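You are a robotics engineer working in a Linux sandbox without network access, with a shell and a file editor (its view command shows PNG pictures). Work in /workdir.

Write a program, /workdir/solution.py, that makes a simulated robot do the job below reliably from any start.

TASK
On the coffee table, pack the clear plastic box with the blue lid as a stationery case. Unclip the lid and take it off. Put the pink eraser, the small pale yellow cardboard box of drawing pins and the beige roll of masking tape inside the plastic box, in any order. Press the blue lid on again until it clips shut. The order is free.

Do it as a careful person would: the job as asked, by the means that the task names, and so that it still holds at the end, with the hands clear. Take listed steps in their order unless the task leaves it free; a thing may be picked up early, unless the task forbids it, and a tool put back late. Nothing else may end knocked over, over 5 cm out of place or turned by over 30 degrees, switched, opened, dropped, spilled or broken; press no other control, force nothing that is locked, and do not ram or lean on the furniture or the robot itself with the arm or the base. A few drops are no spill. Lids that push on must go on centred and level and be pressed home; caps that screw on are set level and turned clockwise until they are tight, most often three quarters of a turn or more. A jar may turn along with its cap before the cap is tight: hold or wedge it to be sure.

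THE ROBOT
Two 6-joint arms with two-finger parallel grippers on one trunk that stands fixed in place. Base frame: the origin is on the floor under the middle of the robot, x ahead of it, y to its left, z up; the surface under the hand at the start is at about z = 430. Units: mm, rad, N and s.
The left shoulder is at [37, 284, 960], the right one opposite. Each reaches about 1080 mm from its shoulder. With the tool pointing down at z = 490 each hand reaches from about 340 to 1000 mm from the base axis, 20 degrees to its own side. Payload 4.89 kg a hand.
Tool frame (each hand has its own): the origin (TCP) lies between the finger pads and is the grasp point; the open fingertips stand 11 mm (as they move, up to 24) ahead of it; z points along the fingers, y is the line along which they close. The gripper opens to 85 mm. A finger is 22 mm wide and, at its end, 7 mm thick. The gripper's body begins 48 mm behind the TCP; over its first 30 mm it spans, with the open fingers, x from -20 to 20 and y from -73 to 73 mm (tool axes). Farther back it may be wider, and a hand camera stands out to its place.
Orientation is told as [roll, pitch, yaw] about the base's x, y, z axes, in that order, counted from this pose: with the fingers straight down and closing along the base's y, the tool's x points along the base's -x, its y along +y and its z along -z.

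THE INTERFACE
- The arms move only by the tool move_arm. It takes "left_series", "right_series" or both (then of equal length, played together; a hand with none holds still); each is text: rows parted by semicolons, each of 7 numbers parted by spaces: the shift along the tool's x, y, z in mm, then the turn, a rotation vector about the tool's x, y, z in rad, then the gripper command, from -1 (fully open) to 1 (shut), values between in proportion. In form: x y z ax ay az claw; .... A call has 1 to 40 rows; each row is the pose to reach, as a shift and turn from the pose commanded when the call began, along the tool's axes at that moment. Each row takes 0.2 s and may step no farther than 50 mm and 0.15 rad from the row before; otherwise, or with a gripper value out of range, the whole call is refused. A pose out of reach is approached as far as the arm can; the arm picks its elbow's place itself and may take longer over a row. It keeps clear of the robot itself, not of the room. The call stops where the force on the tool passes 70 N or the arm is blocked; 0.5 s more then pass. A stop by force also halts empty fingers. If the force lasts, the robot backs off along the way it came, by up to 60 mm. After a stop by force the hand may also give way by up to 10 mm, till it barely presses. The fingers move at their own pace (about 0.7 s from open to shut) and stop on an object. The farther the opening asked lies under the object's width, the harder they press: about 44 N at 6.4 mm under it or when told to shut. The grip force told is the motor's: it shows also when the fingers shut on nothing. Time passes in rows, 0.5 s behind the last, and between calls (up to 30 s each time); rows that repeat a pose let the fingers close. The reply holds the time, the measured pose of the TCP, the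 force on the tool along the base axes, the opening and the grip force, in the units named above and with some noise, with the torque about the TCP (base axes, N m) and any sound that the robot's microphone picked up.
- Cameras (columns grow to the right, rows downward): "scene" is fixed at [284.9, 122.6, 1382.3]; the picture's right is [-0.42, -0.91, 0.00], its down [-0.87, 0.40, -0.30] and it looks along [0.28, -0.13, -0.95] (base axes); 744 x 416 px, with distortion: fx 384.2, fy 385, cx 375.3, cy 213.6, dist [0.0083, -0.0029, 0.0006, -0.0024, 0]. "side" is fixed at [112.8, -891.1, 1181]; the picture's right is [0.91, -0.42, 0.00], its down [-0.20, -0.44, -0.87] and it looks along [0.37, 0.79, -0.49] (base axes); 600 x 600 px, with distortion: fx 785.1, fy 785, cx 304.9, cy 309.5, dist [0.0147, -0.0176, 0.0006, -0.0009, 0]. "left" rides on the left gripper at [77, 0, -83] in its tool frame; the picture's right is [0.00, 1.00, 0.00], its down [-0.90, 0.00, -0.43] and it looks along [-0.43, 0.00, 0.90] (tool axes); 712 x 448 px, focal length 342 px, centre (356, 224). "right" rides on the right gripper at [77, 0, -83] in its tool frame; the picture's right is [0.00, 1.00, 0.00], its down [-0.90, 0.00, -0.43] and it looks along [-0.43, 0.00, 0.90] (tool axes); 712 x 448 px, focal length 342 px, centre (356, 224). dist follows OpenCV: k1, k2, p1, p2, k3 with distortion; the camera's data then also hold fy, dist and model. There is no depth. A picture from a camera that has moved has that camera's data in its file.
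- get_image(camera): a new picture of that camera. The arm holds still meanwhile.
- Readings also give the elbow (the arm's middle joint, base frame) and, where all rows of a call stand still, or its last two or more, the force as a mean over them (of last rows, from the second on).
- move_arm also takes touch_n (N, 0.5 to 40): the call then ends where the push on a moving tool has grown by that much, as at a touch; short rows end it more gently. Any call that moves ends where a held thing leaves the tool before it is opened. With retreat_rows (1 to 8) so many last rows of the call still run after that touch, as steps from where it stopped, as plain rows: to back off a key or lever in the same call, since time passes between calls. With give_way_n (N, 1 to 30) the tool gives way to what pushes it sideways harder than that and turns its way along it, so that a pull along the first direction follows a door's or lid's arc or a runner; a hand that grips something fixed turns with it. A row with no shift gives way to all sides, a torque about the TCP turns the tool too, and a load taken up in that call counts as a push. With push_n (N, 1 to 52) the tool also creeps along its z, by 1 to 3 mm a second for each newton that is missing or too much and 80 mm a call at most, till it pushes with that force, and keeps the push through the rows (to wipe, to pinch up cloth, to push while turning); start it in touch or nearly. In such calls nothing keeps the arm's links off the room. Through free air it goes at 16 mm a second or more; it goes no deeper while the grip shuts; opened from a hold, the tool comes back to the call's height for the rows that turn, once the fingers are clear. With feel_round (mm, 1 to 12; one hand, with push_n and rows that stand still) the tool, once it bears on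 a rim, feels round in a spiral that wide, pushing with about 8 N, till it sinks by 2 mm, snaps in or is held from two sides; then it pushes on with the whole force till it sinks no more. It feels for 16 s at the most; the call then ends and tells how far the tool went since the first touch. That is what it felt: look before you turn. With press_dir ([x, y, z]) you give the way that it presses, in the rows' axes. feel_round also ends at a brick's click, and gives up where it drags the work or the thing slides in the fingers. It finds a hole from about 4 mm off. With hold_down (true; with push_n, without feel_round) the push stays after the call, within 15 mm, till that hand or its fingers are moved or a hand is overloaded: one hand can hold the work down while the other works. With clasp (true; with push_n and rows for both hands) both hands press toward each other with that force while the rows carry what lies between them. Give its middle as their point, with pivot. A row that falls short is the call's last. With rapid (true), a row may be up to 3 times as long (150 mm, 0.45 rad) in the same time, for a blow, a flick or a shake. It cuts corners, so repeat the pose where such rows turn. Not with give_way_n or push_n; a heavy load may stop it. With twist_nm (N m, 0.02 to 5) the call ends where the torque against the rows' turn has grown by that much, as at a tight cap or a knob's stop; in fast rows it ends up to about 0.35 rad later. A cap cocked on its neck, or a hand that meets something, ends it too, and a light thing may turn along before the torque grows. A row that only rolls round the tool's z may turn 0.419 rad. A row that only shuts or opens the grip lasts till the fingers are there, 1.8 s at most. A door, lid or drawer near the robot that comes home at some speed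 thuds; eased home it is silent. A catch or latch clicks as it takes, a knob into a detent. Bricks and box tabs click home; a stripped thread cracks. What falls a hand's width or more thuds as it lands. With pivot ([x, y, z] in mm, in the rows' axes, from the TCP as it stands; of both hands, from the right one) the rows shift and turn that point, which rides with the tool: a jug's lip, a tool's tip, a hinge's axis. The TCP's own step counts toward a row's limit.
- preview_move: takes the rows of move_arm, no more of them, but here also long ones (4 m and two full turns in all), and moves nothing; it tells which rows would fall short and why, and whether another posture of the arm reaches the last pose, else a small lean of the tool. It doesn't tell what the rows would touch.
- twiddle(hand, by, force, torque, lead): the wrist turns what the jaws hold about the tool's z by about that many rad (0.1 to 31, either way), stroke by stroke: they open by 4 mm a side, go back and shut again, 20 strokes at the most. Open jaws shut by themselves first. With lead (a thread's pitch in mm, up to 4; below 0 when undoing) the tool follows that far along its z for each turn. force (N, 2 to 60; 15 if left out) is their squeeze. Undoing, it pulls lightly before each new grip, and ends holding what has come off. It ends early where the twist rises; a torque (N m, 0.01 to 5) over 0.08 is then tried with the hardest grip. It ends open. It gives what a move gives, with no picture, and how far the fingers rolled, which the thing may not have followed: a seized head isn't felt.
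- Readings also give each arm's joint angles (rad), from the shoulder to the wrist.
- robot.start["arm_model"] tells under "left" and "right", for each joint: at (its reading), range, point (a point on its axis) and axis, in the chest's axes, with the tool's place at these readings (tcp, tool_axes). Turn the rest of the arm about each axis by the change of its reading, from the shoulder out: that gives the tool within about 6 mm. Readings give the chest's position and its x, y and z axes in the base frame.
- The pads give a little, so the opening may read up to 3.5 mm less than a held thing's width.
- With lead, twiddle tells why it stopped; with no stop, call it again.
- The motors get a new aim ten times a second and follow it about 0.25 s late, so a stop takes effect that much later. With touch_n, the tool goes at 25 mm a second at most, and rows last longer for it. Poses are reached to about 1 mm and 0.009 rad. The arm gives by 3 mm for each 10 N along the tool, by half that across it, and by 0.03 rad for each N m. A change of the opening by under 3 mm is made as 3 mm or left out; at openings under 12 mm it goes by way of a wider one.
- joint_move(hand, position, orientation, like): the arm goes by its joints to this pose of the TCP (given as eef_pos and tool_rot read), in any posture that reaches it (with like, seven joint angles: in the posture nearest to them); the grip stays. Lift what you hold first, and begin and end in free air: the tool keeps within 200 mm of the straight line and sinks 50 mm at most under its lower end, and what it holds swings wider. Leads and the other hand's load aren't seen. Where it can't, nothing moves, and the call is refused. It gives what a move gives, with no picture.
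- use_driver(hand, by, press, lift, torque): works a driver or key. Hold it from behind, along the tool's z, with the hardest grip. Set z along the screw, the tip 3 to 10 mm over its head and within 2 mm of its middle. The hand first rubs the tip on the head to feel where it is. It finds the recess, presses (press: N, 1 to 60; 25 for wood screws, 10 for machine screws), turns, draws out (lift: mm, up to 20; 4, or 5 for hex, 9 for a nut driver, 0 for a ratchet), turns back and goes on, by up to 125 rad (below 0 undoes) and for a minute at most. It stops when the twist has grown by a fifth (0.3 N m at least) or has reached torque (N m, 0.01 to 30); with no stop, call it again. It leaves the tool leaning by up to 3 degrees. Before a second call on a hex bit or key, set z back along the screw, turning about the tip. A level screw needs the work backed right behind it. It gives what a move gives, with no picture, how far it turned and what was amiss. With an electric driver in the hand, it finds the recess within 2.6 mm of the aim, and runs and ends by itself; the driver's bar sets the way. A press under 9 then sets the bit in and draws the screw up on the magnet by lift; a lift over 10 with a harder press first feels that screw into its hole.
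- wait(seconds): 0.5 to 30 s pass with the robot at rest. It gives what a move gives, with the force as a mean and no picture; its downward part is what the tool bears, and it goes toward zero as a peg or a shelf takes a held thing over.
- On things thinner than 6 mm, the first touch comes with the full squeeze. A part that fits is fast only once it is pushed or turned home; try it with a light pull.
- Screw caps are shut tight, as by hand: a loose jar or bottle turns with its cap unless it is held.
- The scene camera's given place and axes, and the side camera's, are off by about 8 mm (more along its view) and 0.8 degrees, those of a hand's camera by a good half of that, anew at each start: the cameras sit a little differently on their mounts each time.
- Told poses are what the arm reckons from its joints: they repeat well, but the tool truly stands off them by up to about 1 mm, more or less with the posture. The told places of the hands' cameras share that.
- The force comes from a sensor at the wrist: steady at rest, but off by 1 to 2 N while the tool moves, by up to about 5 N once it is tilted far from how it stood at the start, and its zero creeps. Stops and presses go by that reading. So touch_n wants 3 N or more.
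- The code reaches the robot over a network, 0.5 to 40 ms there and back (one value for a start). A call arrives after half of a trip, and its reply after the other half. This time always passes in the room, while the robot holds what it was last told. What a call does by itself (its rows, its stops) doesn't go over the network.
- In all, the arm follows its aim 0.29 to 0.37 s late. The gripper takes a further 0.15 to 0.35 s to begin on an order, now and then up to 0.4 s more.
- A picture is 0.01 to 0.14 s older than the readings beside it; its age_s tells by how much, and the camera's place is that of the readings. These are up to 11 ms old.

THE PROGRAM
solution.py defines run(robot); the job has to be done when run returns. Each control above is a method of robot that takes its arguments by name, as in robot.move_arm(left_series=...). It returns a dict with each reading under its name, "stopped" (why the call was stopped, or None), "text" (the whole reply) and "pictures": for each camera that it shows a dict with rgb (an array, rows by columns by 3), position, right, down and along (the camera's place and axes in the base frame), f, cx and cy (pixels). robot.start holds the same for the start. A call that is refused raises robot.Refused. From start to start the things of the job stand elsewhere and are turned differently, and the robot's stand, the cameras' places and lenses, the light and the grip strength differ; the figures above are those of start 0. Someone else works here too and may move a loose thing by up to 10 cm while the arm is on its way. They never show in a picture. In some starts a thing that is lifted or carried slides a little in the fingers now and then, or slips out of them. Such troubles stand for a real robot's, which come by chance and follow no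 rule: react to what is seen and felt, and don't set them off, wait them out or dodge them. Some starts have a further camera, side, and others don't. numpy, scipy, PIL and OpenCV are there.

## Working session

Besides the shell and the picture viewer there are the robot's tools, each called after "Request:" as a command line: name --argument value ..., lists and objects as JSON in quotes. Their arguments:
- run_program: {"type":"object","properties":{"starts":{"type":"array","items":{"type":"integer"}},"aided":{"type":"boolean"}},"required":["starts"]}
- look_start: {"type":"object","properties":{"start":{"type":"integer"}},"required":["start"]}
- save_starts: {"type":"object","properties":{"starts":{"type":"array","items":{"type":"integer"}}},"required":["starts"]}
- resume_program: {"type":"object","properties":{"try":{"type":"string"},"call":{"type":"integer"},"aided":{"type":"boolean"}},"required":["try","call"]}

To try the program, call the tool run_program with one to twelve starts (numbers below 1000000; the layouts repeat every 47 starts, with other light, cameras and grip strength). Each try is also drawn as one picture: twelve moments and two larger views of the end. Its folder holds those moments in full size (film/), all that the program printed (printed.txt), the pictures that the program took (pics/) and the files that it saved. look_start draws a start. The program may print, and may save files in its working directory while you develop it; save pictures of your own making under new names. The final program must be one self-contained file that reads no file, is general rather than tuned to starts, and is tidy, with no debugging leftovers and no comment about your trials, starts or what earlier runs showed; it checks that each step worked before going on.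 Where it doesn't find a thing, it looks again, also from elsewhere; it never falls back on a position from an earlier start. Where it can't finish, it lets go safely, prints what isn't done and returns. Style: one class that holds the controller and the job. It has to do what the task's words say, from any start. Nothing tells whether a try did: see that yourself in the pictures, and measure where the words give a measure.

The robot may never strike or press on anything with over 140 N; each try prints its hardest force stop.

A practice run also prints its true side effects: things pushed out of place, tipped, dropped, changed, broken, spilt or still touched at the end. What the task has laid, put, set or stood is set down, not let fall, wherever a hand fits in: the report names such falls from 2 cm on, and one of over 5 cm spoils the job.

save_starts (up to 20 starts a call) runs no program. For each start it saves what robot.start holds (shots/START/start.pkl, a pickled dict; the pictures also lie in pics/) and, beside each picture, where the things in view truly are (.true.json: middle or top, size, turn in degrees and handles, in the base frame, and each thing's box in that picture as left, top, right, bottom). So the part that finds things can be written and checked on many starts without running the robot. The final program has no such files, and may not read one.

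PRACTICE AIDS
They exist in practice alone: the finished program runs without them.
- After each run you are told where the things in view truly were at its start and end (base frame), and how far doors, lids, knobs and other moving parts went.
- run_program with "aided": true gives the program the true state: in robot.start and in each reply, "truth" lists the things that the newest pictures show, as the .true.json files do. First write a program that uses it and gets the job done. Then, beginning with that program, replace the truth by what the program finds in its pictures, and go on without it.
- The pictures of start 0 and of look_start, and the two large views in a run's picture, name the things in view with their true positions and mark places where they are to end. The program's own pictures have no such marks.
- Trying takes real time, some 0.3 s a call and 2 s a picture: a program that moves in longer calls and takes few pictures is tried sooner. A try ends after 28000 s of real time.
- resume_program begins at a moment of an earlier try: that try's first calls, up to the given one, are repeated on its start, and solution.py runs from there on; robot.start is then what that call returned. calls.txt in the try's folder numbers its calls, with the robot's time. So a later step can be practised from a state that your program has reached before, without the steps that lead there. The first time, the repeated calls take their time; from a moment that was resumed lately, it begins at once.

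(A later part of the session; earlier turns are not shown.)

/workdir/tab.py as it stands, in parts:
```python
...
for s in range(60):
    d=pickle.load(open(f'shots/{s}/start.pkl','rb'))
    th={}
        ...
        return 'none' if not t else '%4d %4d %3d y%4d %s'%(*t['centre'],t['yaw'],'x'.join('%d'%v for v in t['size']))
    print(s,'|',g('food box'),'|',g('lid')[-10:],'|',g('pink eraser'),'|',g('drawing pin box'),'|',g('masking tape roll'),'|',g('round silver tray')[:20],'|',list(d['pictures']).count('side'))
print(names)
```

```bash
cd /workdir; mkdir -p v; cat > sheet.py <<'E'
import sys,pickle,numpy as np,cv2
cam=sys.argv[1]; a,b=int(sys.argv[2]),int(sys.argv[3]); cols=int(sys.argv[4]); sc=float(sys.argv[5])
ims=[]
for s in range(a,b):
    d=pickle.load(open(f'shots/{s}/start.pkl','rb'))
    im=d['pictures'][cam]['rgb'][...,::-1].copy()
    im=cv2.resize(im,None,fx=sc,fy=sc,interpolation=cv2.INTER_AREA)
    cv2.putText(im,str(s),(5,20),0,0.7,(0,0,255),2); ims.append(im)
H=max(i.shape[0] for i in ims);W=max(i.shape[1] for i in ims)
ims=[np.pad(i,((0,H-i.shape[0]),(0,W-i.shape[1]),(0,0))) for i in ims]
while len(ims)%cols: ims.append(np.zeros_like(ims[0]))
cv2.imwrite('v/sheet.png',np.vstack([np.hstack(ims[i:i+cols]) for i in range(0,len(ims),cols)]))
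E
python3 sheet.py scene 0 20 4 0.65
python3 - <<'E'
import pickle,numpy as np
for s in range(0,60,3):
    d=pickle.load(open(f'shots/{s}/start.pkl','rb'))
    p=d['pictures']
    print(s,d['left_eef_pos'],d['right_eef_pos'],d['left_tool_rot'],d['chest position'],p['scene']['position'],p['scene']['along'],p['scene']['f'],p['scene']['rgb'].shape,p['left']['f'],p['left']['rgb'].shape,p['side']['position'])
E
```

```text
0 [623.2, 190.2, 779.1] [693.6, -300.2, 725.0] [0.0, 0.0, 0.0] [0.1, 0.1, 959.9] [ 284.9  122.6 1382.3] [ 0.275  -0.1255 -0.9532] 384.2 (416, 744, 3) 342.0 (448, 712, 3) [ 112.8 -891.1 1181. ]
3 [669.4, 144.5, 708.2] [656.7, -399.3, 778.3] [0.0, 0.0, 0.0] [0.1, 0.0, 959.9] [ 362.6  -83.9 1426. ] [ 0.3337 -0.0252 -0.9423] 556.2 (416, 744, 3) 342.0 (448, 712, 3) [1140.6  430.2 1076.3]
6 [562.3, 319.7, 726.5] [641.0, -206.8, 724.0] [0.0, 0.0, 0.0] [0.1, -0.2, 960.1] [ 683.5  132.4 1450.5] [-0.031  -0.1033 -0.9942] 418.4 (416, 744, 3) 342.0 (448, 712, 3) [1134.5  942.  1227.4]
9 [564.5, 220.3, 773.3] [579.9, -226.7, 790.9] [0.0, 0.0, 0.0] [-0.1, 0.0, 960.0] [ 624.8 -115.7 1384.2] [ 0.072   0.136  -0.9881] 506.0 (416, 744, 3) 342.0 (448, 712, 3) [ 954.   432.2 1211.4]
12 [482.7, 412.4, 761.9] [557.4, -55.4, 762.2] [0.0, 0.0, 0.0] [-0.2, -0.0, 960.0] [ 211.2  159.4 1688.3] [ 0.2401 -0.0281 -0.9703] 562.6 (416, 744, 3) 342.0 (448, 712, 3) [ 130.9  649.8 1071.3]
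15 [720.8, 285.4, 792.1] [661.9, -342.3, 745.7] [0.0, 0.0, 0.0] [0.1, 0.0, 960.3] [ 561.    78.3 1431.3] [ 0.0987 -0.1554 -0.9829] 454.6 (416, 744, 3) 342.0 (448, 712, 3) [1114.1 -306.7 1250.6]
18 [714.1, 337.6, 703.1] [624.7, -141.3, 718.4] [0.0, 0.0, -0.002] [0.1, 0.0, 959.9] [ 580.6  249.6 1432.4] [-0.0011 -0.2072 -0.9783] 562.6 (416, 744, 3) 342.0 (448, 712, 3) [1079.2 -168.8 1263.6]
21 [586.8, 367.8, 719.7] [611.1, -213.7, 703.9] [0.0, 0.0, 0.0] [-0.1, -0.0, 960.2] [ 559.1  130.6 1419.5] [-0.1561 -0.0992 -0.9827] 513.9 (416, 744, 3) 342.0 (448, 712, 3) [ 157.4 -471.1 1139.2]
24 [706.4, 247.2, 725.6] [652.7, -238.0, 718.4] [0.0, -0.002, 0.0] [0.0, 0.1, 960.0] [ 394.4  -55.2 1300.4] [ 0.2987  0.0536 -0.9528] 478.9 (416, 744, 3) 342.0 (448, 712, 3) [1339.7  338.9 1357.4]
27 [674.1, 426.6, 761.6] [585.5, -214.8, 751.1] [0.0, 0.0, 0.0] [-0.1, -0.0, 960.0] [ 335.7   61.1 1806.5] [ 0.1206  0.0456 -0.9917] 544.0 (416, 744, 3) 342.0 (448, 712, 3) [1112.2 -217.9 1191.1]
30 [643.3, 434.5, 771.3] [723.9, -147.8, 729.9] [0.0, 0.0, 0.0] [-0.1, 0.1, 960.1] [ 479.3  299.6 1404.8] [ 0.2404 -0.28   -0.9294] 560.3 (416, 744, 3) 342.0 (448, 712, 3) [1119.3  419.8 1224. ]
33 [595.2, 198.5, 777.5] [661.3, -221.0, 713.3] [0.0, 0.0, 0.0] [0.0, -0.1, 960.0] [ 919.3  295.6 1721.2] [-0.2135 -0.249  -0.9447] 562.6 (416, 744, 3) 342.0 (448, 712, 3) [1321.6   55.1 1090.4]
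36 [572.6, 213.3, 729.2] [575.4, -400.2, 802.3] [0.0, 0.002, 0.002] [0.1, -0.1, 960.1] [ 460.6  -77.  1410.4] [ 0.3491  0.0451 -0.936 ] 561.8 (416, 744, 3) 342.0 (448, 712, 3) [1003.8 -507.7 1261.2]
39 [753.1, 147.3, 798.9] [720.2, -360.6, 763.2] [0.0, 0.0, 0.0] [-0.1, 0.2, 960.2] [ 351.6  -42.8 1463.5] [ 0.2481 -0.0792 -0.9655] 283.8 (416, 744, 3) 342.0 (448, 712, 3) [ 926.7 -426.9 1301.7]
42 [635.9, 314.2, 714.9] [759.6, -178.0, 710.9] [0.0, -0.002, 0.002] [-0.1, 0.1, 960.0] [5.831e+02 6.000e-01 1.449e+03] [-0.0541  0.1435 -0.9882] 562.6 (416, 744, 3) 342.0 (448, 712, 3) [1167.4  334.1 1178.3]
45 [684.5, 284.8, 803.7] [564.0, -183.8, 713.1] [0.0, 0.0, 0.0] [0.1, 0.1, 960.0] [ 309.4 -101.7 1392. ] [ 0.3134  0.1508 -0.9376] 448.7 (416, 744, 3) 342.0 (448, 712, 3) [ 257.2  668.6 1126.1]
48 [672.3, 213.4, 757.4] [686.1, -256.3, 764.8] [-0.002, -0.002, -0.002] [-0.1, 0.3, 960.2] [ 152.9  -30.3 1690.1] [ 0.3813  0.0059 -0.9244] 562.6 (416, 744, 3) 342.0 (448, 712, 3) [1208.8   21.2 1123.1]
51 [667.9, 324.3, 781.8] [600.6, -292.1, 792.3] [0.002, 0.0, 0.0] [0.1, 0.1, 960.0] [ 450.7   59.1 1445.8] [ 0.0609  0.0362 -0.9975] 415.9 (416, 744, 3) 342.0 (448, 712, 3) [1380.8  393.4 1438.1]
54 [594.9, 256.9, 739.3] [670.8, -362.1, 778.0] [0.0, 0.0, 0.0] [0.1, 0.1, 960.0] [ 742.6  264.  1370.2] [-0.083  -0.3089 -0.9475] 562.6 (416, 744, 3) 342.0 (448, 712, 3) [ 185.2 -552.3 1019.2]
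57 [662.3, 296.6, 796.4] [597.5, -154.3, 728.6] [0.0, 0.0, 0.0] [-0.0, 0.1, 960.2] [ 314.5   60.6 1307.8] [ 0.3817  0.0193 -0.9241] 545.7 (416, 744, 3) 342.0 (448, 712, 3) [ 909.4  430.9 1174.1]
```

View /workdir/v/sheet.png

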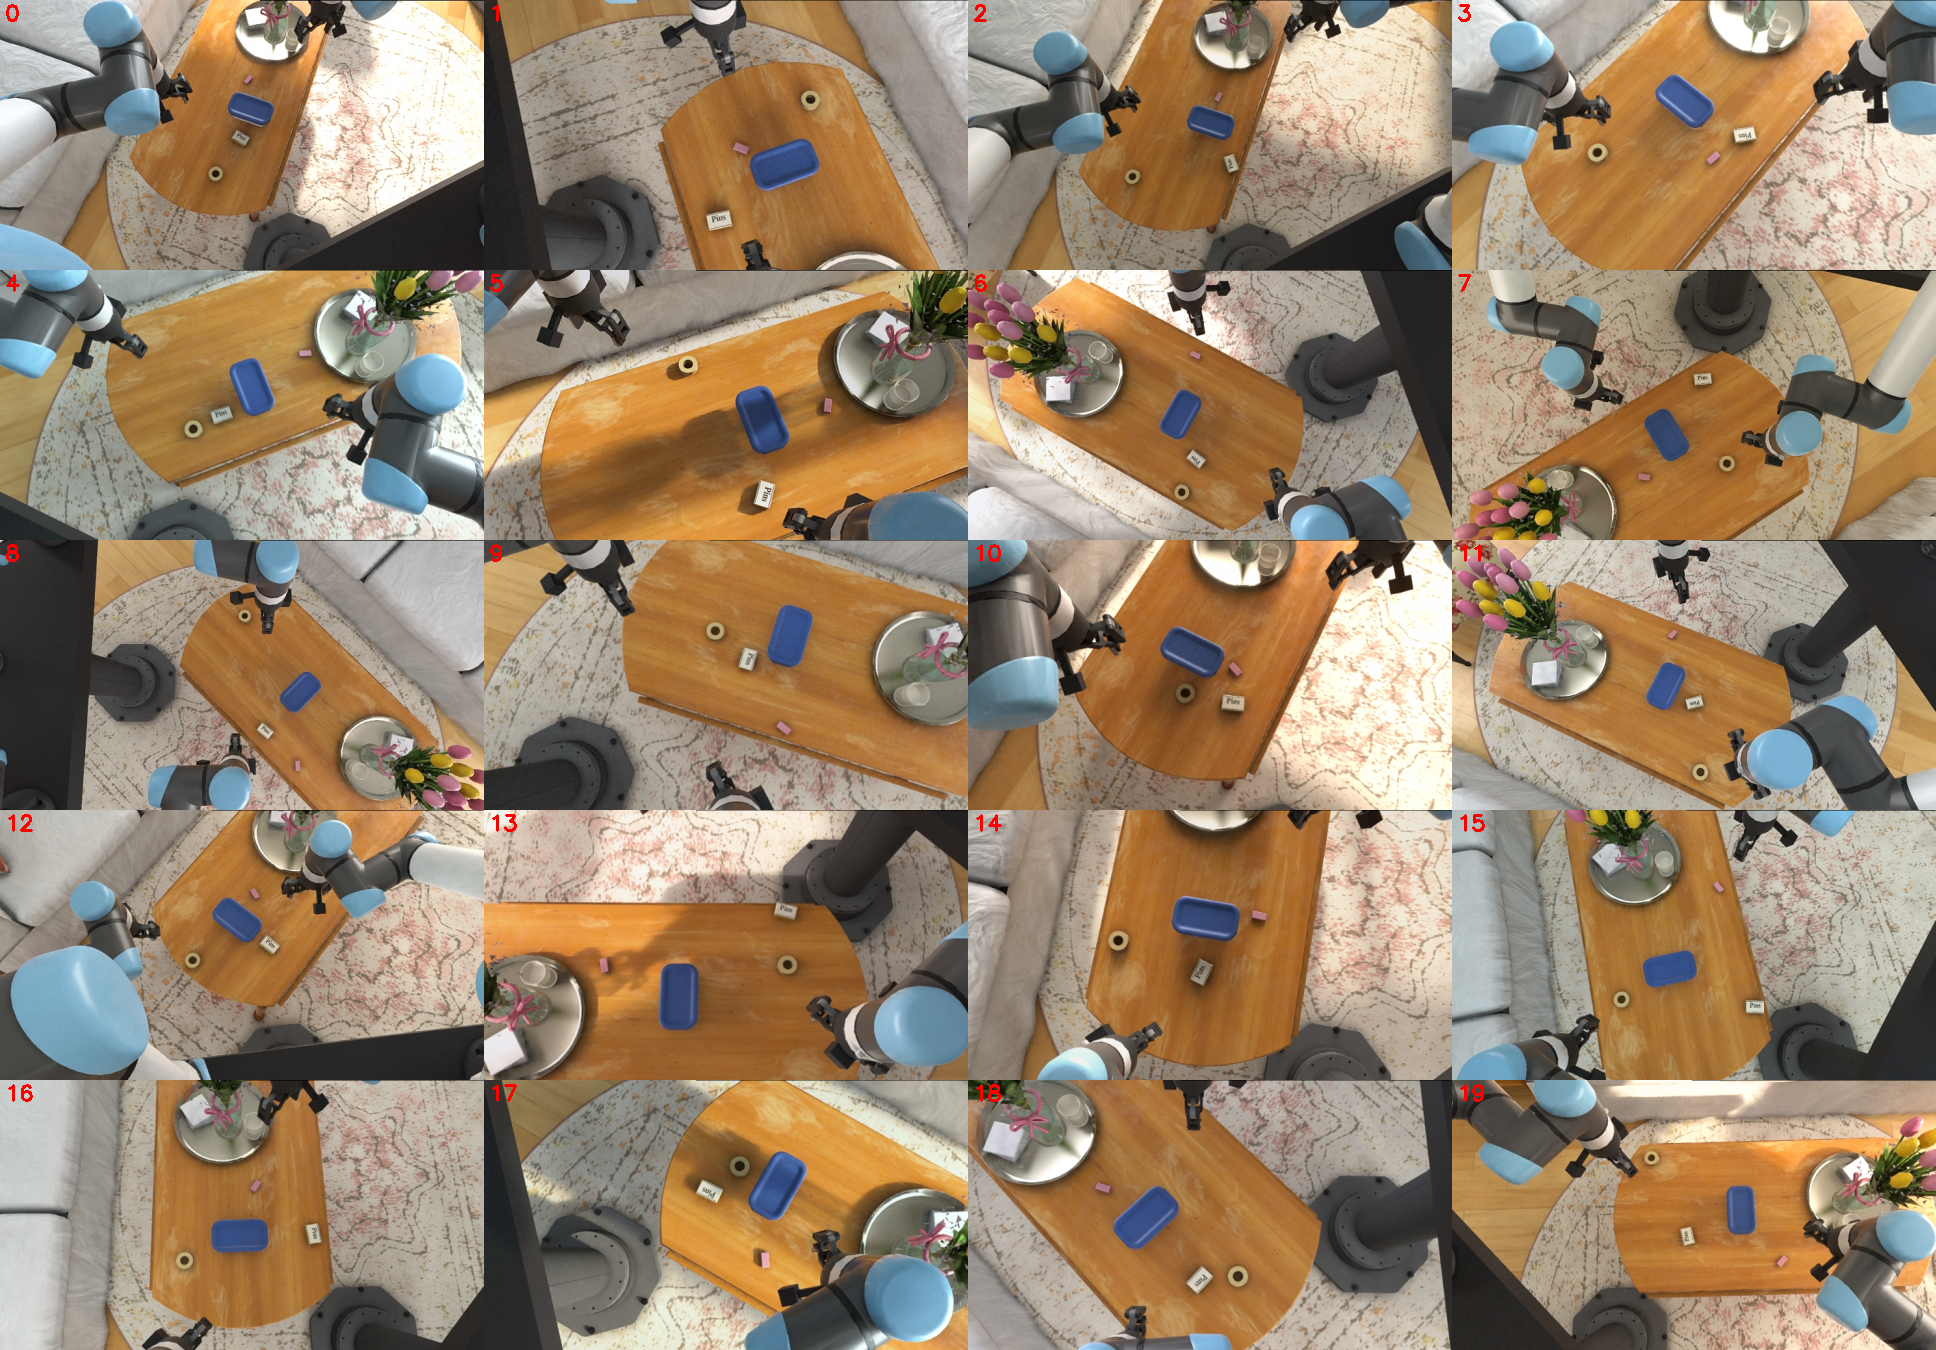

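```bash
cd /workdir; cat > crop.py <<'E'
import sys,pickle,numpy as np,cv2,json
def proj(p,P):
    d=np.array(P,float)-p['position']
    x,y,z=d@p['right'],d@p['down'],d@p['along']
    return p['cx']+p['f']*x/z,p['cy']+p['f']*y/z,z
ims=[]
import glob
for s in range(int(sys.argv[1]),int(sys.argv[2])):
    d=pickle.load(open(f'shots/{s}/start.pkl','rb'))
    c=None
    for f in glob.glob(f'shots/{s}/pics/*.true.json'):
        for t in json.load(open(f))['things']:
            if t['name']=='food box' and 'centre' in t: c=t['centre']
    p=d['pictures']['side']; u,v,z=proj(p,c); r=p['f']*120/z
    M=np.array([[190/r,0,190-u*190/r],[0,190/r,190-v*190/r]])
    im=cv2.warpAffine(p['rgb'][...,::-1].copy(),M,(380,380),flags=cv2.INTER_CUBIC)
    cv2.putText(im,str(s),(5,20),0,0.7,(0,0,255),2); ims.append(im)
cols=5
cv2.imwrite('v/sheet.png',np.vstack([np.hstack(ims[i:i+cols]) for i in range(0,len(ims),cols)]))
E
python3 crop.py 0 15
```

```text
(no output)
```

View /workdir/v/sheet.png

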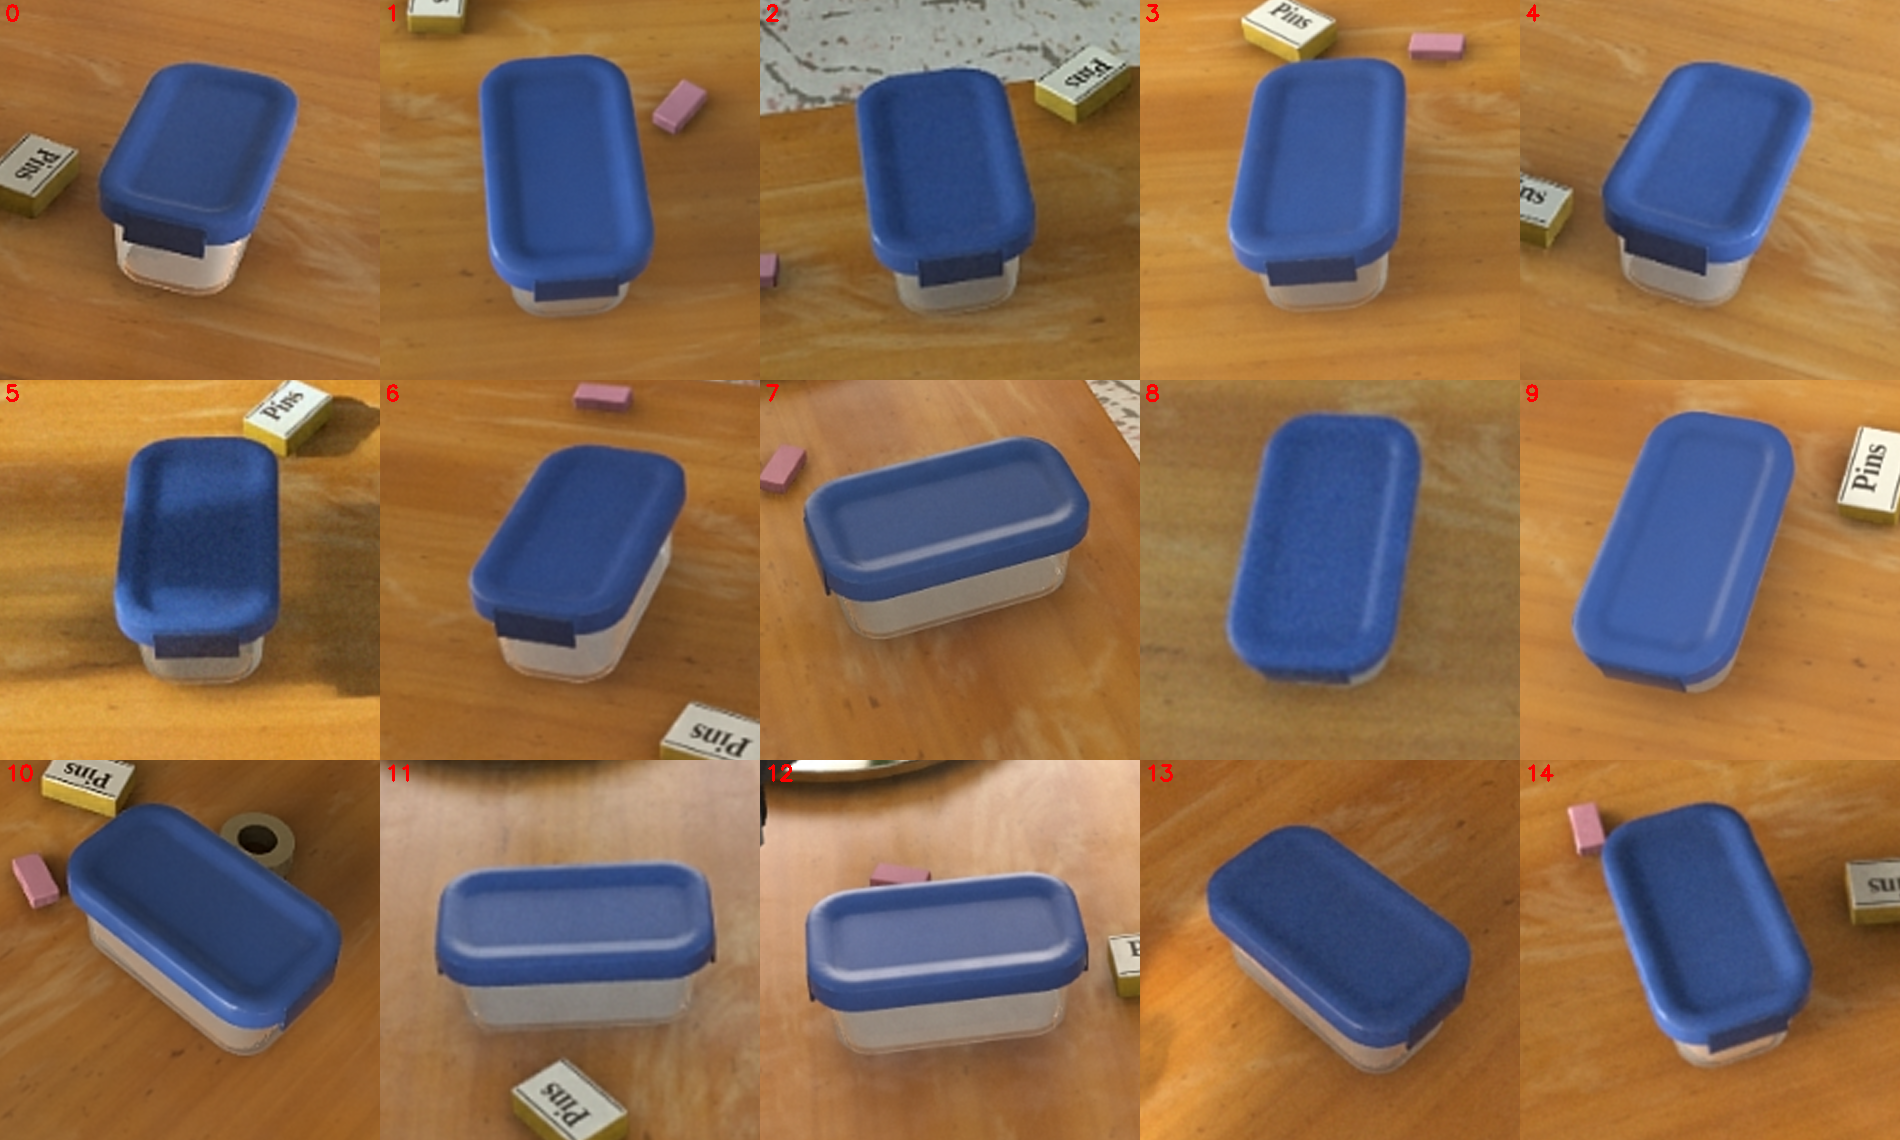

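```bash
cd /workdir; mkdir -p dev; cat > dev/base.py <<'E'
import numpy as np, cv2, pickle
from scipy.spatial.transform import Rotation as Rot
np.set_printoptions(precision=2, suppress=True, linewidth=160)
R0 = np.diag([-1.0, 1.0, -1.0])
Z = np.array([0, 0, 1.0])
def unit(v):
    v = np.asarray(v, float); return v / np.linalg.norm(v)
def frame(z, x):
    z = unit(z); x = unit(np.asarray(x, float) - z * (z @ np.asarray(x, float)))
    return np.column_stack([x, np.cross(z, x), z])
def down(yaw):
    return Rot.from_euler('z', yaw).as_matrix() @ R0
def claw(gap):
    return float(np.clip(1 - 2 * gap / 85.0, -1, 1))
class B:
    def __init__(s, robot):
        s.r = robot; s.last = robot.start; s.cmd = {}; s.g = {}
        for h in ('left', 'right'):
            s.cmd[h] = s.pose(h); s.g[h] = claw(s.last[h + '_finger_gap'] + 0.2) if s.last[h+'_gripper_force'] < 3 else 1.0
        s.truth = {}
        s.upd(s.last)
    def upd(s, r):
        for t in r.get('truth', []) or []:
            if 'centre' in t: s.truth[t['name']] = t
    def pose(s, h):
        return np.array(s.last[h + '_eef_pos'], float), Rot.from_euler('xyz', s.last[h + '_tool_rot']).as_matrix() @ R0
    def rows(s, h, way, step=45, turn=0.14):
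        p0, Ra = s.cmd[h]; p, R, g = p0, Ra, s.g[h]; out = []
        for w in way:
            q = p if w[0] is None else np.asarray(w[0], float); S = R if w[1] is None else w[1]
            g2 = g if len(w) < 3 or w[2] is None else w[2]
            rv = Rot.from_matrix(R.T @ S).as_rotvec()
            n = max(1, int(np.ceil(max(np.linalg.norm(q - p) / step, np.linalg.norm(rv) / turn))))
            for i in range(1, n + 1):
                out.append((p + (q - p) * i / n, R @ Rot.from_rotvec(rv * i / n).as_matrix(), g2))
            p, R, g = q, S, g2
        return out
    def text(s, h, rows):
        p0, Ra = s.cmd[h]
        return '; '.join(' '.join('%.4f' % v for v in (*(Ra.T @ (p - p0)), *Rot.from_matrix(Ra.T @ R).as_rotvec(), g)) for p, R, g in rows)
    def go(s, h, *way, step=45, turn=0.14, say=True, **kw):
        rows = s.rows(h, way, step, turn)
        while rows:
            n = min(len(rows), 40)
            while Rot.from_matrix(s.cmd[h][1].T @ rows[n - 1][1]).magnitude() > 2.8: n -= 1
            part, rows = rows[:n], rows[n:]
            r = s.r.move_arm(**{h + '_series': s.text(h, part)}, **kw)
            s.last = r; s.upd(r); s.g[h] = part[-1][2]
            p, R = s.pose(h)
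            err = p - part[-1][0]
            if r['stopped'] or 'push_n' in kw or 'give_way_n' in kw or np.linalg.norm(err) > 25:
                s.cmd[h] = (p, R)
            else:
                s.cmd[h] = part[-1][:2]
            if say: s.show(h, 'err %s rot %.3f' % (err, Rot.from_matrix(R.T @ part[-1][1]).magnitude()))
            if r['stopped']: break
        return r
    def show(s, h, extra=''):
        r = s.last
        odd = [l for l in r['text'].split('\n') if not l.startswith(('time', 'left_', 'right_', 'chest', 'truth'))]
        print('t%.1f' % r['time'], h[0], np.array(r[h + '_eef_pos']), 'F', np.array(r[h + '_wrist_force']), 'T', np.array(r[h + '_wrist_torque']), 'gap', r[h + '_finger_gap'], 'gf', r[h + '_gripper_force'], extra, r['stopped'] or '', odd or '')
    def grip(s, h, gap, **kw):
        return s.go(h, (None, None, claw(gap)), (None, None), (None, None), **kw)
    def pic(s, cam):
        r = s.r.get_image(camera=cam); s.upd(r)
        return r['pictures'][cam]
    def preview(s, h, *way):
        r = s.r.preview_move(**{h + '_series': s.text(h, s.rows(h, way, 100, 0.3))})
        return r['text']
    def look_pose(s, cam_pos, target, up=Z):
        a = unit(np.asarray(target, float) - cam_pos)
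        r = unit(np.cross(a, up)); d = np.cross(a, r)
        Cc = np.column_stack([[0, 1, 0], [-0.903, 0, -0.43], [-0.43, 0, 0.903]])
        R = Rot.from_matrix(np.column_stack([r, d, a]) @ np.linalg.inv(Cc)).as_matrix()
        return cam_pos - R @ np.array([77, 0, -83.0]), R
    def tr(s, *names):
        for n in names:
            t = s.truth.get(n); print('   ', n, t and {k: v for k, v in t.items() if k not in ('name', 'box')})
E
cat > dev/e1.py <<'E'
def run(robot):
    b = B(robot)
    t = b.truth['lid']; c = np.array(t['centre']); print(t)
    u = unit([1, 1, 0]); v = np.cross(Z, u)
    h = 'right'
    # camera above; tool pointing along +u
    for tilt, back, zz in ((0, 0, 120), (50, 110, 60), (75, 115, 0), (88, 120, -10)):
        a = np.radians(tilt)
        R = frame(u * np.sin(a) - Z * np.cos(a), -u * np.cos(a) - Z * np.sin(a)) if tilt == 0 else frame(u * np.sin(a) - Z * np.cos(a), u * np.cos(a) + Z * np.sin(a))
        if tilt == 0: R = frame(-Z, u)
        p = c - u * back + Z * zz
        print(b.preview(h, (p, R)))
        if tilt == 0: r = b.go(h, (b.cmd[h][0] - [100, 0, 0], None), (p, R))
        else: r = b.go(h, (p, R))
        print(r['text']); print(list(r), list(r['pictures']))
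        b.pic(h)
    b.pic('side')
E
cat > mk.sh <<'E'
#!/bin/bash
cat /workdir/dev/base.py "$@" > /workdir/solution.py
E
chmod +x mk.sh; ./mk.sh dev/e1.py
```

```text
(no output)
```

Request:
run_program --starts '[3]' --aided true

```text
start 3: the program ran to its end; ended at 9 s after 13 calls; force stops 0; side effects: none; picture: runs/004_start3/film.png
truly, at the start (base frame, mm): food box middle [806.0, -82.0, 460.0], turned -135.0 degrees; pink eraser middle [646.0, -153.0, 435.0], turned 128.0 degrees; drawing pin box middle [707.0, -249.0, 440.0], turned 97.0 degrees; masking tape roll middle [681.0, 173.0, 439.0], turned -45.0 degrees; lid middle [806.0, -82.0, 489.0], turned -135.0 degrees
truly, at the end (base frame, mm): food box middle [806.0, -82.0, 460.0], turned -135.0 degrees; pink eraser middle [646.0, -153.0, 435.0], turned 128.0 degrees; drawing pin box middle [707.0, -249.0, 440.0], turned 97.0 degrees; masking tape roll middle [681.0, 173.0, 439.0], turned -45.0 degrees; lid middle [806.0, -82.0, 489.0], turned -135.0 degrees; hearth-side table leaf middle [664.0, -354.0, 298.0], turned to -0.0 degrees (shut 0.0, open 90.0); frosted candle glass middle [1027.0, -384.0, 472.0], turned -135.0 degrees; glass jar with ribbon middle [1102.0, -338.0, 521.0], turned -160.0 degrees
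truly, parts that move: hearth-side table leaf turns from 0 (shut) to 90 (open) degrees: -0 at the start, -0 to -0 on the way, -0 at the end
out the tool's z of: [0.175, -5.76]
chest position: [0.1, 0.0, 959.9]
chest axes: [[1.0, -0.0001, 0.0], [0.0001, 1.0, 0.0], [0.0, 0.0, 1.0]]
['stopped', 'text', 'time', 'left_eef_pos', 'left_tool_rot', 'left_wrist_force', 'left_wrist_torque', 'left_finger_gap', 'left_gripper_force', 'left_joint angles', 'left_elbow', 'right_eef_pos', 'right_tool_rot', 'right_wrist_force', 'right_wrist_torque', 'right_finger_gap', 'right_gripper_force', 'right_joint angles', 'right_elbow', "right joints allow a turn about the tool's z of", 'chest position', 'chest axes', 'truth', 'pictures'] []
right hand would fall short: row 1 (row 1: joint 2 at its end (1 is at the shoulder); short by 5.0 mm and 0.087 rad; another posture of the arm reaches the last pose)
t9.2 r [ 721.7 -166.2  483.2] F [ 2.7  0.1 -3.3] T [ 0.24 -0.4   0.24] gap 85.3 gf 0.0 err [0.55 0.65 4.2 ] rot 0.079  ['right hand out of reach, approached as far as the arm can: row 2 (row 2: joint 2 at its end (1 is at the shoulder); short by 5.0 mm and 0.087 rad)', "right joints allow a turn about the tool's z of: [0.0, -5.934]"]
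time: 9.2
left_eef_pos: [669.4, 144.4, 708.4]
left_tool_rot: [0.0, 0.0, 0.0]
left_wrist_force: [0.1, -0.1, 0.2]
left_wrist_torque: [-0.01, 0.02, 0.0]
left_finger_gap: 85.3
left_gripper_force: 0.0
left_joint angles: [0.223, 0.808, 0.0, 1.649, 2.457, 1.571, 0.223]
left_elbow: [358.1, 345.0, 1253.7]
right_eef_pos: [721.7, -166.2, 483.2]
right_tool_rot: [0.023, 1.457, -2.332]
right_wrist_force: [2.7, 0.1, -3.3]
right_wrist_torque: [0.24, -0.4, 0.24]
right_finger_gap: 85.3
right_gripper_force: 0.0
right_joint angles: [-0.103, 1.962, 0.0, 1.0, 4.353, 0.689, 2.998]
right_elbow: [452.1, -454.0, 797.9]
right hand out of reach, approached as far as the arm can: row 2 (row 2: joint 2 at its end (1 is at the shoulder); short by 5.0 mm and 0.087 rad)
right joints allow a turn about the tool's z of: [0.0, -5.934]
chest position: [0.1, 0.0, 959.9]
chest axes: [[1.0, 0.0, 0.0], [0.0, 1.0, 0.0], [0.0, 0.0, 1.0]]
['stopped', 'text', 'time', 'left_eef_pos', 'left_tool_rot', 'left_wrist_force', 'left_wrist_torque', 'left_finger_gap', 'left_gripper_force', 'left_joint angles', 'left_elbow', 'right_eef_pos', 'right_tool_rot', 'right_wrist_force', 'right_wrist_torque', 'right_finger_gap', 'right_gripper_force', 'right_joint angles', 'right_elbow', 'right hand out of reach, approached as far as the arm can', "right joints allow a turn about the tool's z of", 'chest position', 'chest axes', 'truth', 'pictures'] []
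```

```bash
cd /workdir; ls runs/004_start3 runs/004_start3/*/; cat runs/004_start3/calls.txt | cut -c1-200; grep -E "^t[0-9]|hand would|reach" runs/004_start3/printed.txt | cut -c1-250
cat > mont.py <<'E'
import sys,cv2,numpy as np
cols=int(sys.argv[1]); sc=float(sys.argv[2])
ims=[]
for f in sys.argv[3:]:
    im=cv2.imread(f); im=cv2.resize(im,None,fx=sc,fy=sc,interpolation=cv2.INTER_AREA if sc<1 else cv2.INTER_CUBIC)
    cv2.putText(im,f.split('/')[-1][:-4],(5,20),0,0.6,(0,0,255),2); ims.append(im)
H=max(i.shape[0] for i in ims);W=max(i.shape[1] for i in ims)
ims=[np.pad(i,((0,H-i.shape[0]),(0,W-i.shape[1]),(0,0))) for i in ims]
while len(ims)%cols: ims.append(np.zeros_like(ims[0]))
cv2.imwrite('/workdir/v/m.png',np.vstack([np.hstack(ims[i:i+cols]) for i in range(0,len(ims),cols)]))
E
python3 mont.py 2 1.2 $(ls runs/004_start3/pics/*right.png | tail -4)
```

```text
runs/004_start3:
calls.txt
film
film.png
pics
printed.txt
solution.py

runs/004_start3/film/:
00_0s.png
01_0s.png
02_0s.png
03_7s.png
04_7s.png
05_7s.png
06_7s.png
07_7s.png
08_7s.png
09_9s.png
10_9s.png
11_9s.png

runs/004_start3/pics/:
000_left.json
000_left.png
000_right.json
000_right.png
000_scene.json
000_scene.png
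000_side.json
000_side.png
003_right.json
003_right.png
007_right.json
007_right.png
010_right.json
010_right.png
013_right.json
013_right.png
014_side.json
014_side.png
1 0.1 s preview_move
2 4.7 s move_arm
3 4.7 s get_image
4 4.7 s preview_move
5 6.7 s move_arm
6 6.7 s get_image
7 6.8 s preview_move
8 8.2 s move_arm
9 8.2 s get_image
10 8.2 s preview_move
11 9.2 s move_arm
12 9.2 s get_image
13 9.2 s get_image
every row is in reach
t4.7 r [805.6 -82.1 608.5] F [-0.3  0.2  0.4] T [-0.03 -0.05  0.  ] gap 85.3 gf 0.1 err [-0.4 -0.1 -0.5] rot 0.005  ["right joints allow a turn about the tool's z of: [0.349, -5.585]"]
every row is in reach
t6.7 r [ 728.2 -159.9  549.5] F [ 2.3 -0.2 -2. ] T [ 0.14 -0.05  0.16] gap 85.3 gf 0.1 err [-0.02 -0.12  0.5 ] rot 0.005  ["right joints allow a turn about the tool's z of: [0.349, -5.585]"]
every row is in reach
t8.2 r [ 724.3 -163.8  489.2] F [ 2.9  0.1 -3.2] T [ 0.25 -0.32  0.24] gap 85.3 gf 0.0 err [-0.38 -0.48  0.2 ] rot 0.003  ["right joints allow a turn about the tool's z of: [0.175, -5.76]"]
right hand would fall short: row 1 (row 1: joint 2 at its end (1 is at the shoulder); short by 5.0 mm and 0.087 rad; another posture of the arm reaches the last pose)
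t9.2 r [ 721.7 -166.2  483.2] F [ 2.7  0.1 -3.3] T [ 0.24 -0.4   0.24] gap 85.3 gf 0.0 err [0.55 0.65 4.2 ] rot 0.079  ['right hand out of reach, approached as far as the arm can: row 2 (row 2: joint 2 at its end (1 is at the shoulder); short by 5.0 
right hand out of reach, approached as far as the arm can: row 2 (row 2: joint 2 at its end (1 is at the shoulder); short by 5.0 mm and 0.087 rad)
['stopped', 'text', 'time', 'left_eef_pos', 'left_tool_rot', 'left_wrist_force', 'left_wrist_torque', 'left_finger_gap', 'left_gripper_force', 'left_joint angles', 'left_elbow', 'right_eef_pos', 'right_tool_rot', 'right_wrist_force', 'right_wrist_tor
```

View /workdir/v/m.png

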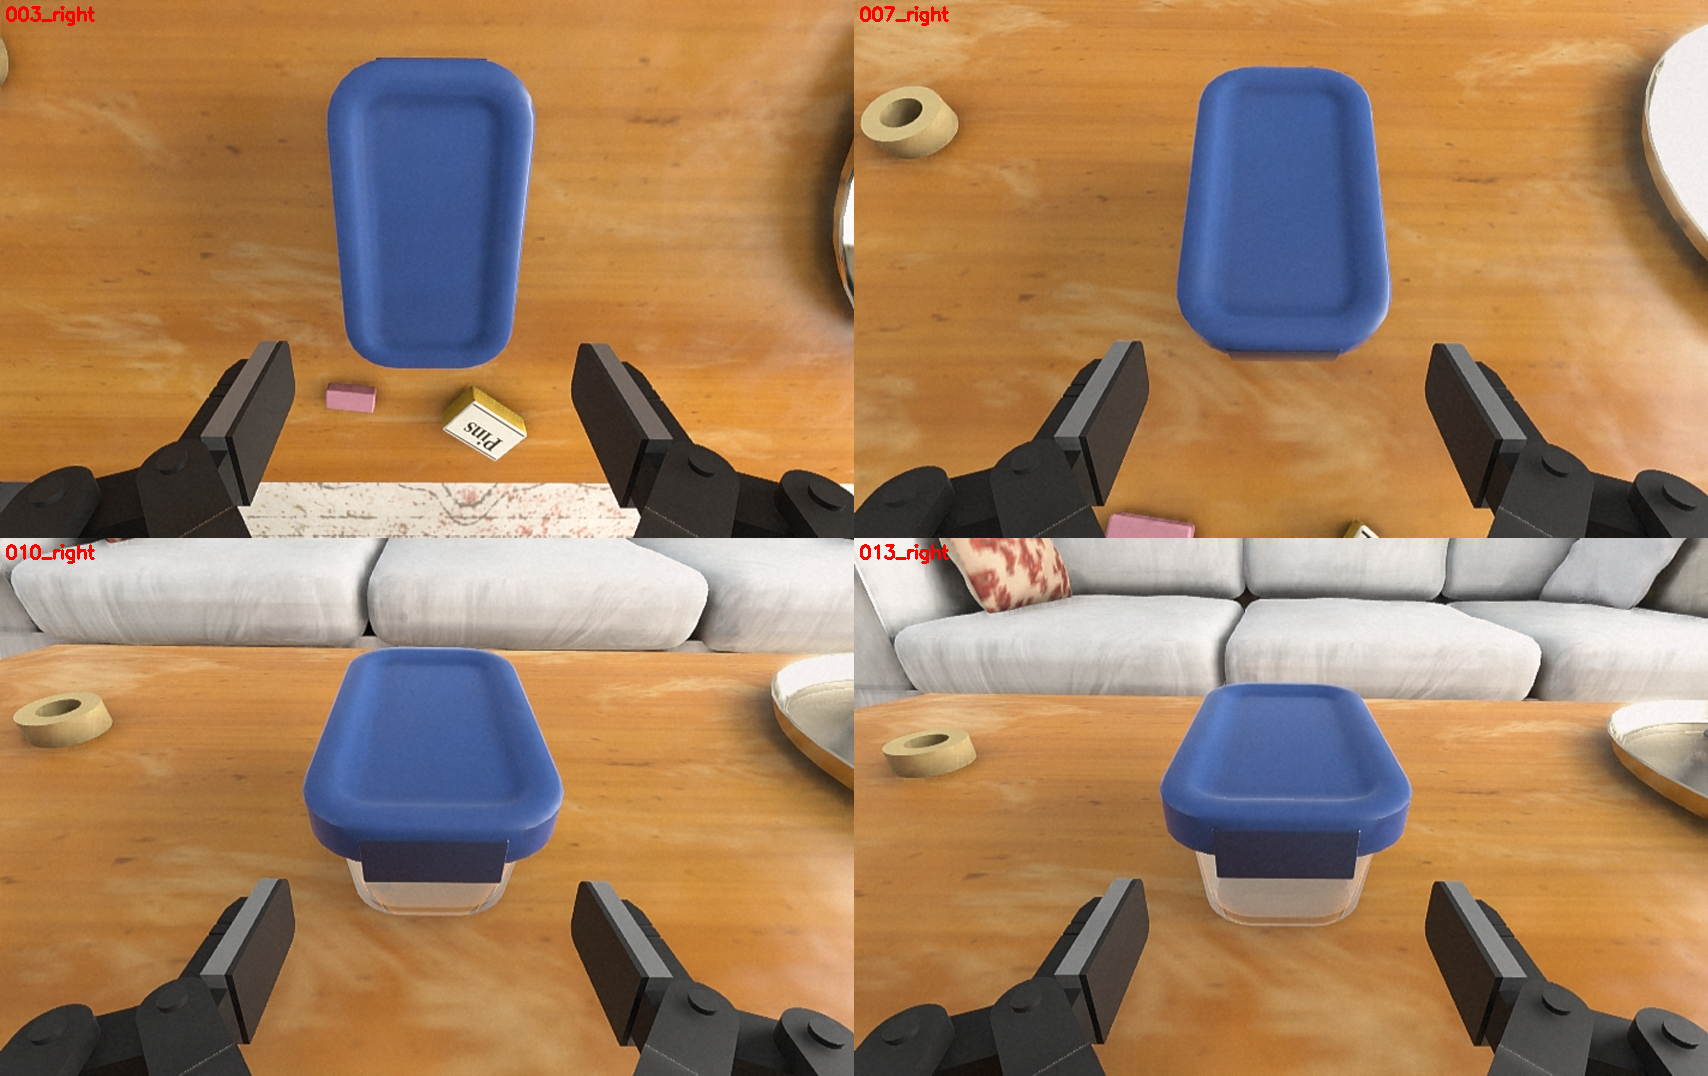

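```bash
cd /workdir; sed -i "s/odd = \[l for l in r\['text'\].split('\\\\n') if not l.startswith(('time', 'left_', 'right_', 'chest', 'truth'))\]/odd = [l for l in r['text'].split('\\\\n') if not l.startswith(('time', 'left_', 'right_', 'chest', 'truth', 'right joints', 'left joints'))]/" dev/base.py; grep odd dev/base.py | head -1
cat > dev/e2.py <<'E'
def run(robot):
    b = B(robot)
    t = b.truth['lid']; c = np.array(t['centre']); print(t)
    u = unit([1, 1, 0]); v = np.cross(Z, u)
    h = 'right'
    R = frame(-Z, -u)
    q = c + v * 130; q[2] = 480
    b.go(h, (c + Z * 150, R), (q + Z * 80, R), (q, R))
    for gap in (85, 70, 55, 40, 20, 0):
        b.grip(h, gap, say=False)
        b.go(h, (q - Z * 20, R), say=False)
        b.go(h, (q - Z * 50, R), touch_n=4, step=2)
        b.last = robot.wait(seconds=0.5); b.show(h, 'gap %d' % gap)
        b.go(h, (q, R), say=False)
    b.go(h, (q + Z * 80, R), say=False)
    for du, dv in ((0, 0), (-60, 0), (-70, 0), (-78,0), (0, 20), (0, 40)):
        q = c + u * du + v * dv; q[2] = 530
        b.go(h, (q + Z * 5, R), (q, R), say=False)
        b.go(h, (q - Z * 30, R), touch_n=4, step=2, say=False)
        b.last = robot.wait(seconds=0.5); b.show(h, 'at %s %s' % (du, dv))
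        b.go(h, (q + Z * 5, R), say=False)
    b.pic('side')
E
./mk.sh dev/e2.py
```

```text
        odd = [l for l in r['text'].split('\n') if not l.startswith(('time', 'left_', 'right_', 'chest', 'truth', 'right joints', 'left joints'))]
```

Request:
run_program --starts '[3]' --aided true

```text
start 3: the program ran to its end; ended at 73 s after 57 calls; force stops 0; side effects: none; picture: runs/005_start3/film.png
truly, at the start (base frame, mm): food box middle [806.0, -82.0, 460.0], turned -135.0 degrees; pink eraser middle [646.0, -153.0, 435.0], turned 128.0 degrees; drawing pin box middle [707.0, -249.0, 440.0], turned 97.0 degrees; masking tape roll middle [681.0, 173.0, 439.0], turned -45.0 degrees; lid middle [806.0, -82.0, 489.0], turned -135.0 degrees
truly, at the end (base frame, mm): food box middle [807.0, -82.0, 460.0], turned -135.0 degrees; pink eraser middle [646.0, -153.0, 435.0], turned 128.0 degrees; drawing pin box middle [707.0, -249.0, 440.0], turned 97.0 degrees; masking tape roll middle [681.0, 173.0, 439.0], turned -45.0 degrees; lid middle [807.0, -82.0, 489.0], turned -135.0 degrees; hearth-side table leaf middle [664.0, -354.0, 298.0], turned to -0.0 degrees (shut 0.0, open 90.0); frosted candle glass middle [1027.0, -384.0, 472.0], turned -135.0 degrees; glass jar with ribbon middle [1102.0, -338.0, 521.0], turned -160.0 degrees
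truly, parts that move: hearth-side table leaf turns from 0 (shut) to 90 (open) degrees: -0 at the start, -0 to -0 on the way, -0 at the end
 the row's line, as far along as the tool got ["stopped in row 7 (right hand): the force on the tool changed by as much as was asked; the commanded pose now lies on the row's line, as far along as the tool got"]
t22.7 r [713.8  10.2 449.9] F [0.  0.9 0.9] T [-0.14  0.01  0.03] gap 55.1 gf 0.0 gap 55  
t27.7 r [714.4   9.1 452.4] F [0.3 0.4 0.5] T [-0.08  0.04  0.03] gap 40.5 gf 0.0 err [ 0.32 -0.82 22.4 ] rot 0.000 stopped in row 6 (right hand): the force on the tool changed by as much as was asked; the commanded pose now lies on the row's line, as far along as the tool got ["stopped in row 6 (right hand): the force on the tool changed by as much as was asked; the commanded pose now lies on the row's line, as far along as the tool got"]
t28.7 r [714.4   9.2 452.4] F [0.1 0.6 0.7] T [-0.09  0.01  0.03] gap 40.0 gf 0.1 gap 40  
t33.5 r [714.1  10.  454.2] F [-0.3  0.9  1.3] T [-0.13 -0.01  0.03] gap 20.5 gf 0.0 err [ 0.02  0.08 24.2 ] rot 0.000 stopped in row 5 (right hand): the force on the tool changed by as much as was asked; the commanded pose now lies on the row's line, as far along as the tool got ["stopped in row 5 (right hand): the force on the tool changed by as much as was asked; the commanded pose now lies on the row's line, as far along as the tool got"]
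t34.5 r [714.1  10.  454.2] F [-0.2  1.3  0.6] T [-0.17 -0.01  0.01] gap 20.5 gf 0.0 gap 20  
t39.5 r [713.5  10.2 453.7] F [-0.2  0.5  0.3] T [-0.05 -0.04  0.03] gap 0.0 gf 27.7 err [-0.58  0.28 23.7 ] rot 0.003 stopped in row 5 (right hand): the force on the tool changed by as much as was asked; the commanded pose now lies on the row's line, as far along as the tool got ["stopped in row 5 (right hand): the force on the tool changed by as much as was asked; the commanded pose now lies on the row's line, as far along as the tool got"]
t40.5 r [713.5  10.2 453.7] F [-0.7  0.3  0.1] T [-0.04 -0.08  0.03] gap 0.0 gf 27.9 gap 0  
t47.0 r [806.4 -82.2 517.8] F [-0.3  0.4  0.7] T [-0.05 -0.04  0.01] gap 0.0 gf 27.2 at 0 0  
t52.2 r [ 764.  -124.2  517.8] F [-0.3  0.7  0.6] T [-0.11 -0.03  0.02] gap 0.0 gf 26.9 at -60 0  
t57.0 r [ 756.2 -131.9  521.4] F [-0.6  1.   0.4] T [-0.14 -0.08  0.01] gap 0.0 gf 27.8 at -70 0  
t61.7 r [ 751.4 -136.9  521.7] F [-0.1  1.2  0.4] T [-0.15  0.    0.03] gap 0.0 gf 27.4 at -78 0  
t67.1 r [792.  -67.5 517.8] F [-0.6  0.6  0.8] T [-0.1  -0.06  0.02] gap 0.0 gf 26.8 at 0 20  
t71.9 r [777.2 -54.2 521.7] F [-0.6  0.9  1.1] T [-0.13 -0.08  0.02] gap 0.0 gf 27.9 at 0 40
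```

View /workdir/runs/004_start3/pics/014_side.png

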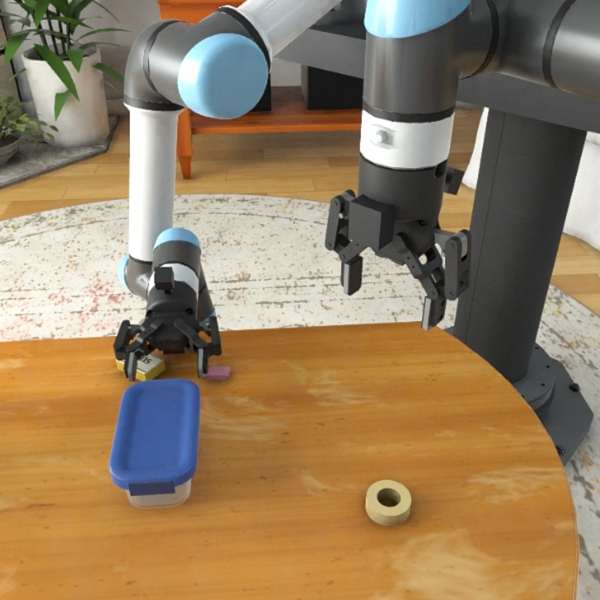

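```bash
cd /workdir; grep -E "gap (85|70)  " runs/005_start3/printed.txt | cut -c1-150
python3 - <<'E'
s=open('dev/base.py').read()
s=s.replace("'right joints', 'left joints'))]","'right joints', 'left joints', 'stopped'))]").replace("r['stopped'] or '', odd or '')","(r['stopped'] or '')[:75], odd or '')")
open('dev/base.py','w').write(s)
E
cat > dev/e3.py <<'E'
def run(robot):
    b = B(robot)
    t = b.truth['lid']; c = np.array(t['centre']); print(t)
    u = unit([1, 1, 0]); v = np.cross(Z, u)
    h = 'right'
    R = frame(-Z, -u)
    q = c - v * 40; q[2] = 495 + 24.2
    b.go(h, (q + Z * 100, R, claw(36)), (q + Z * 20, R))
    b.go(h, (q, R), (q, R), step=10)
    b.pic(h)
    b.grip(h, 0)
    b.pic(h); b.tr('lid', 'food box')
    b.go(h, (q + Z * 30, R), step=4)
    b.last = robot.wait(seconds=1); b.show(h)
    b.pic(h); b.pic('side'); b.tr('lid', 'food box')
    b.go(h, (q, R), step=4)
    b.grip(h, 36)
    b.go(h, (q + Z * 30, R))
    b.pic('side'); b.tr('lid', 'food box')
E
./mk.sh dev/e3.py
```

```text
t9.7 r [713.8  10.4 440.9] F [-0.2  0.7  0.5] T [-0.08 -0.03  0.03] gap 85.3 gf 0.9 gap 85  
t16.4 r [714.3   9.8 446.1] F [-0.2  0.9  0.5] T [-0.13 -0.01  0.01] gap 70.5 gf 0.1 gap 70  
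```

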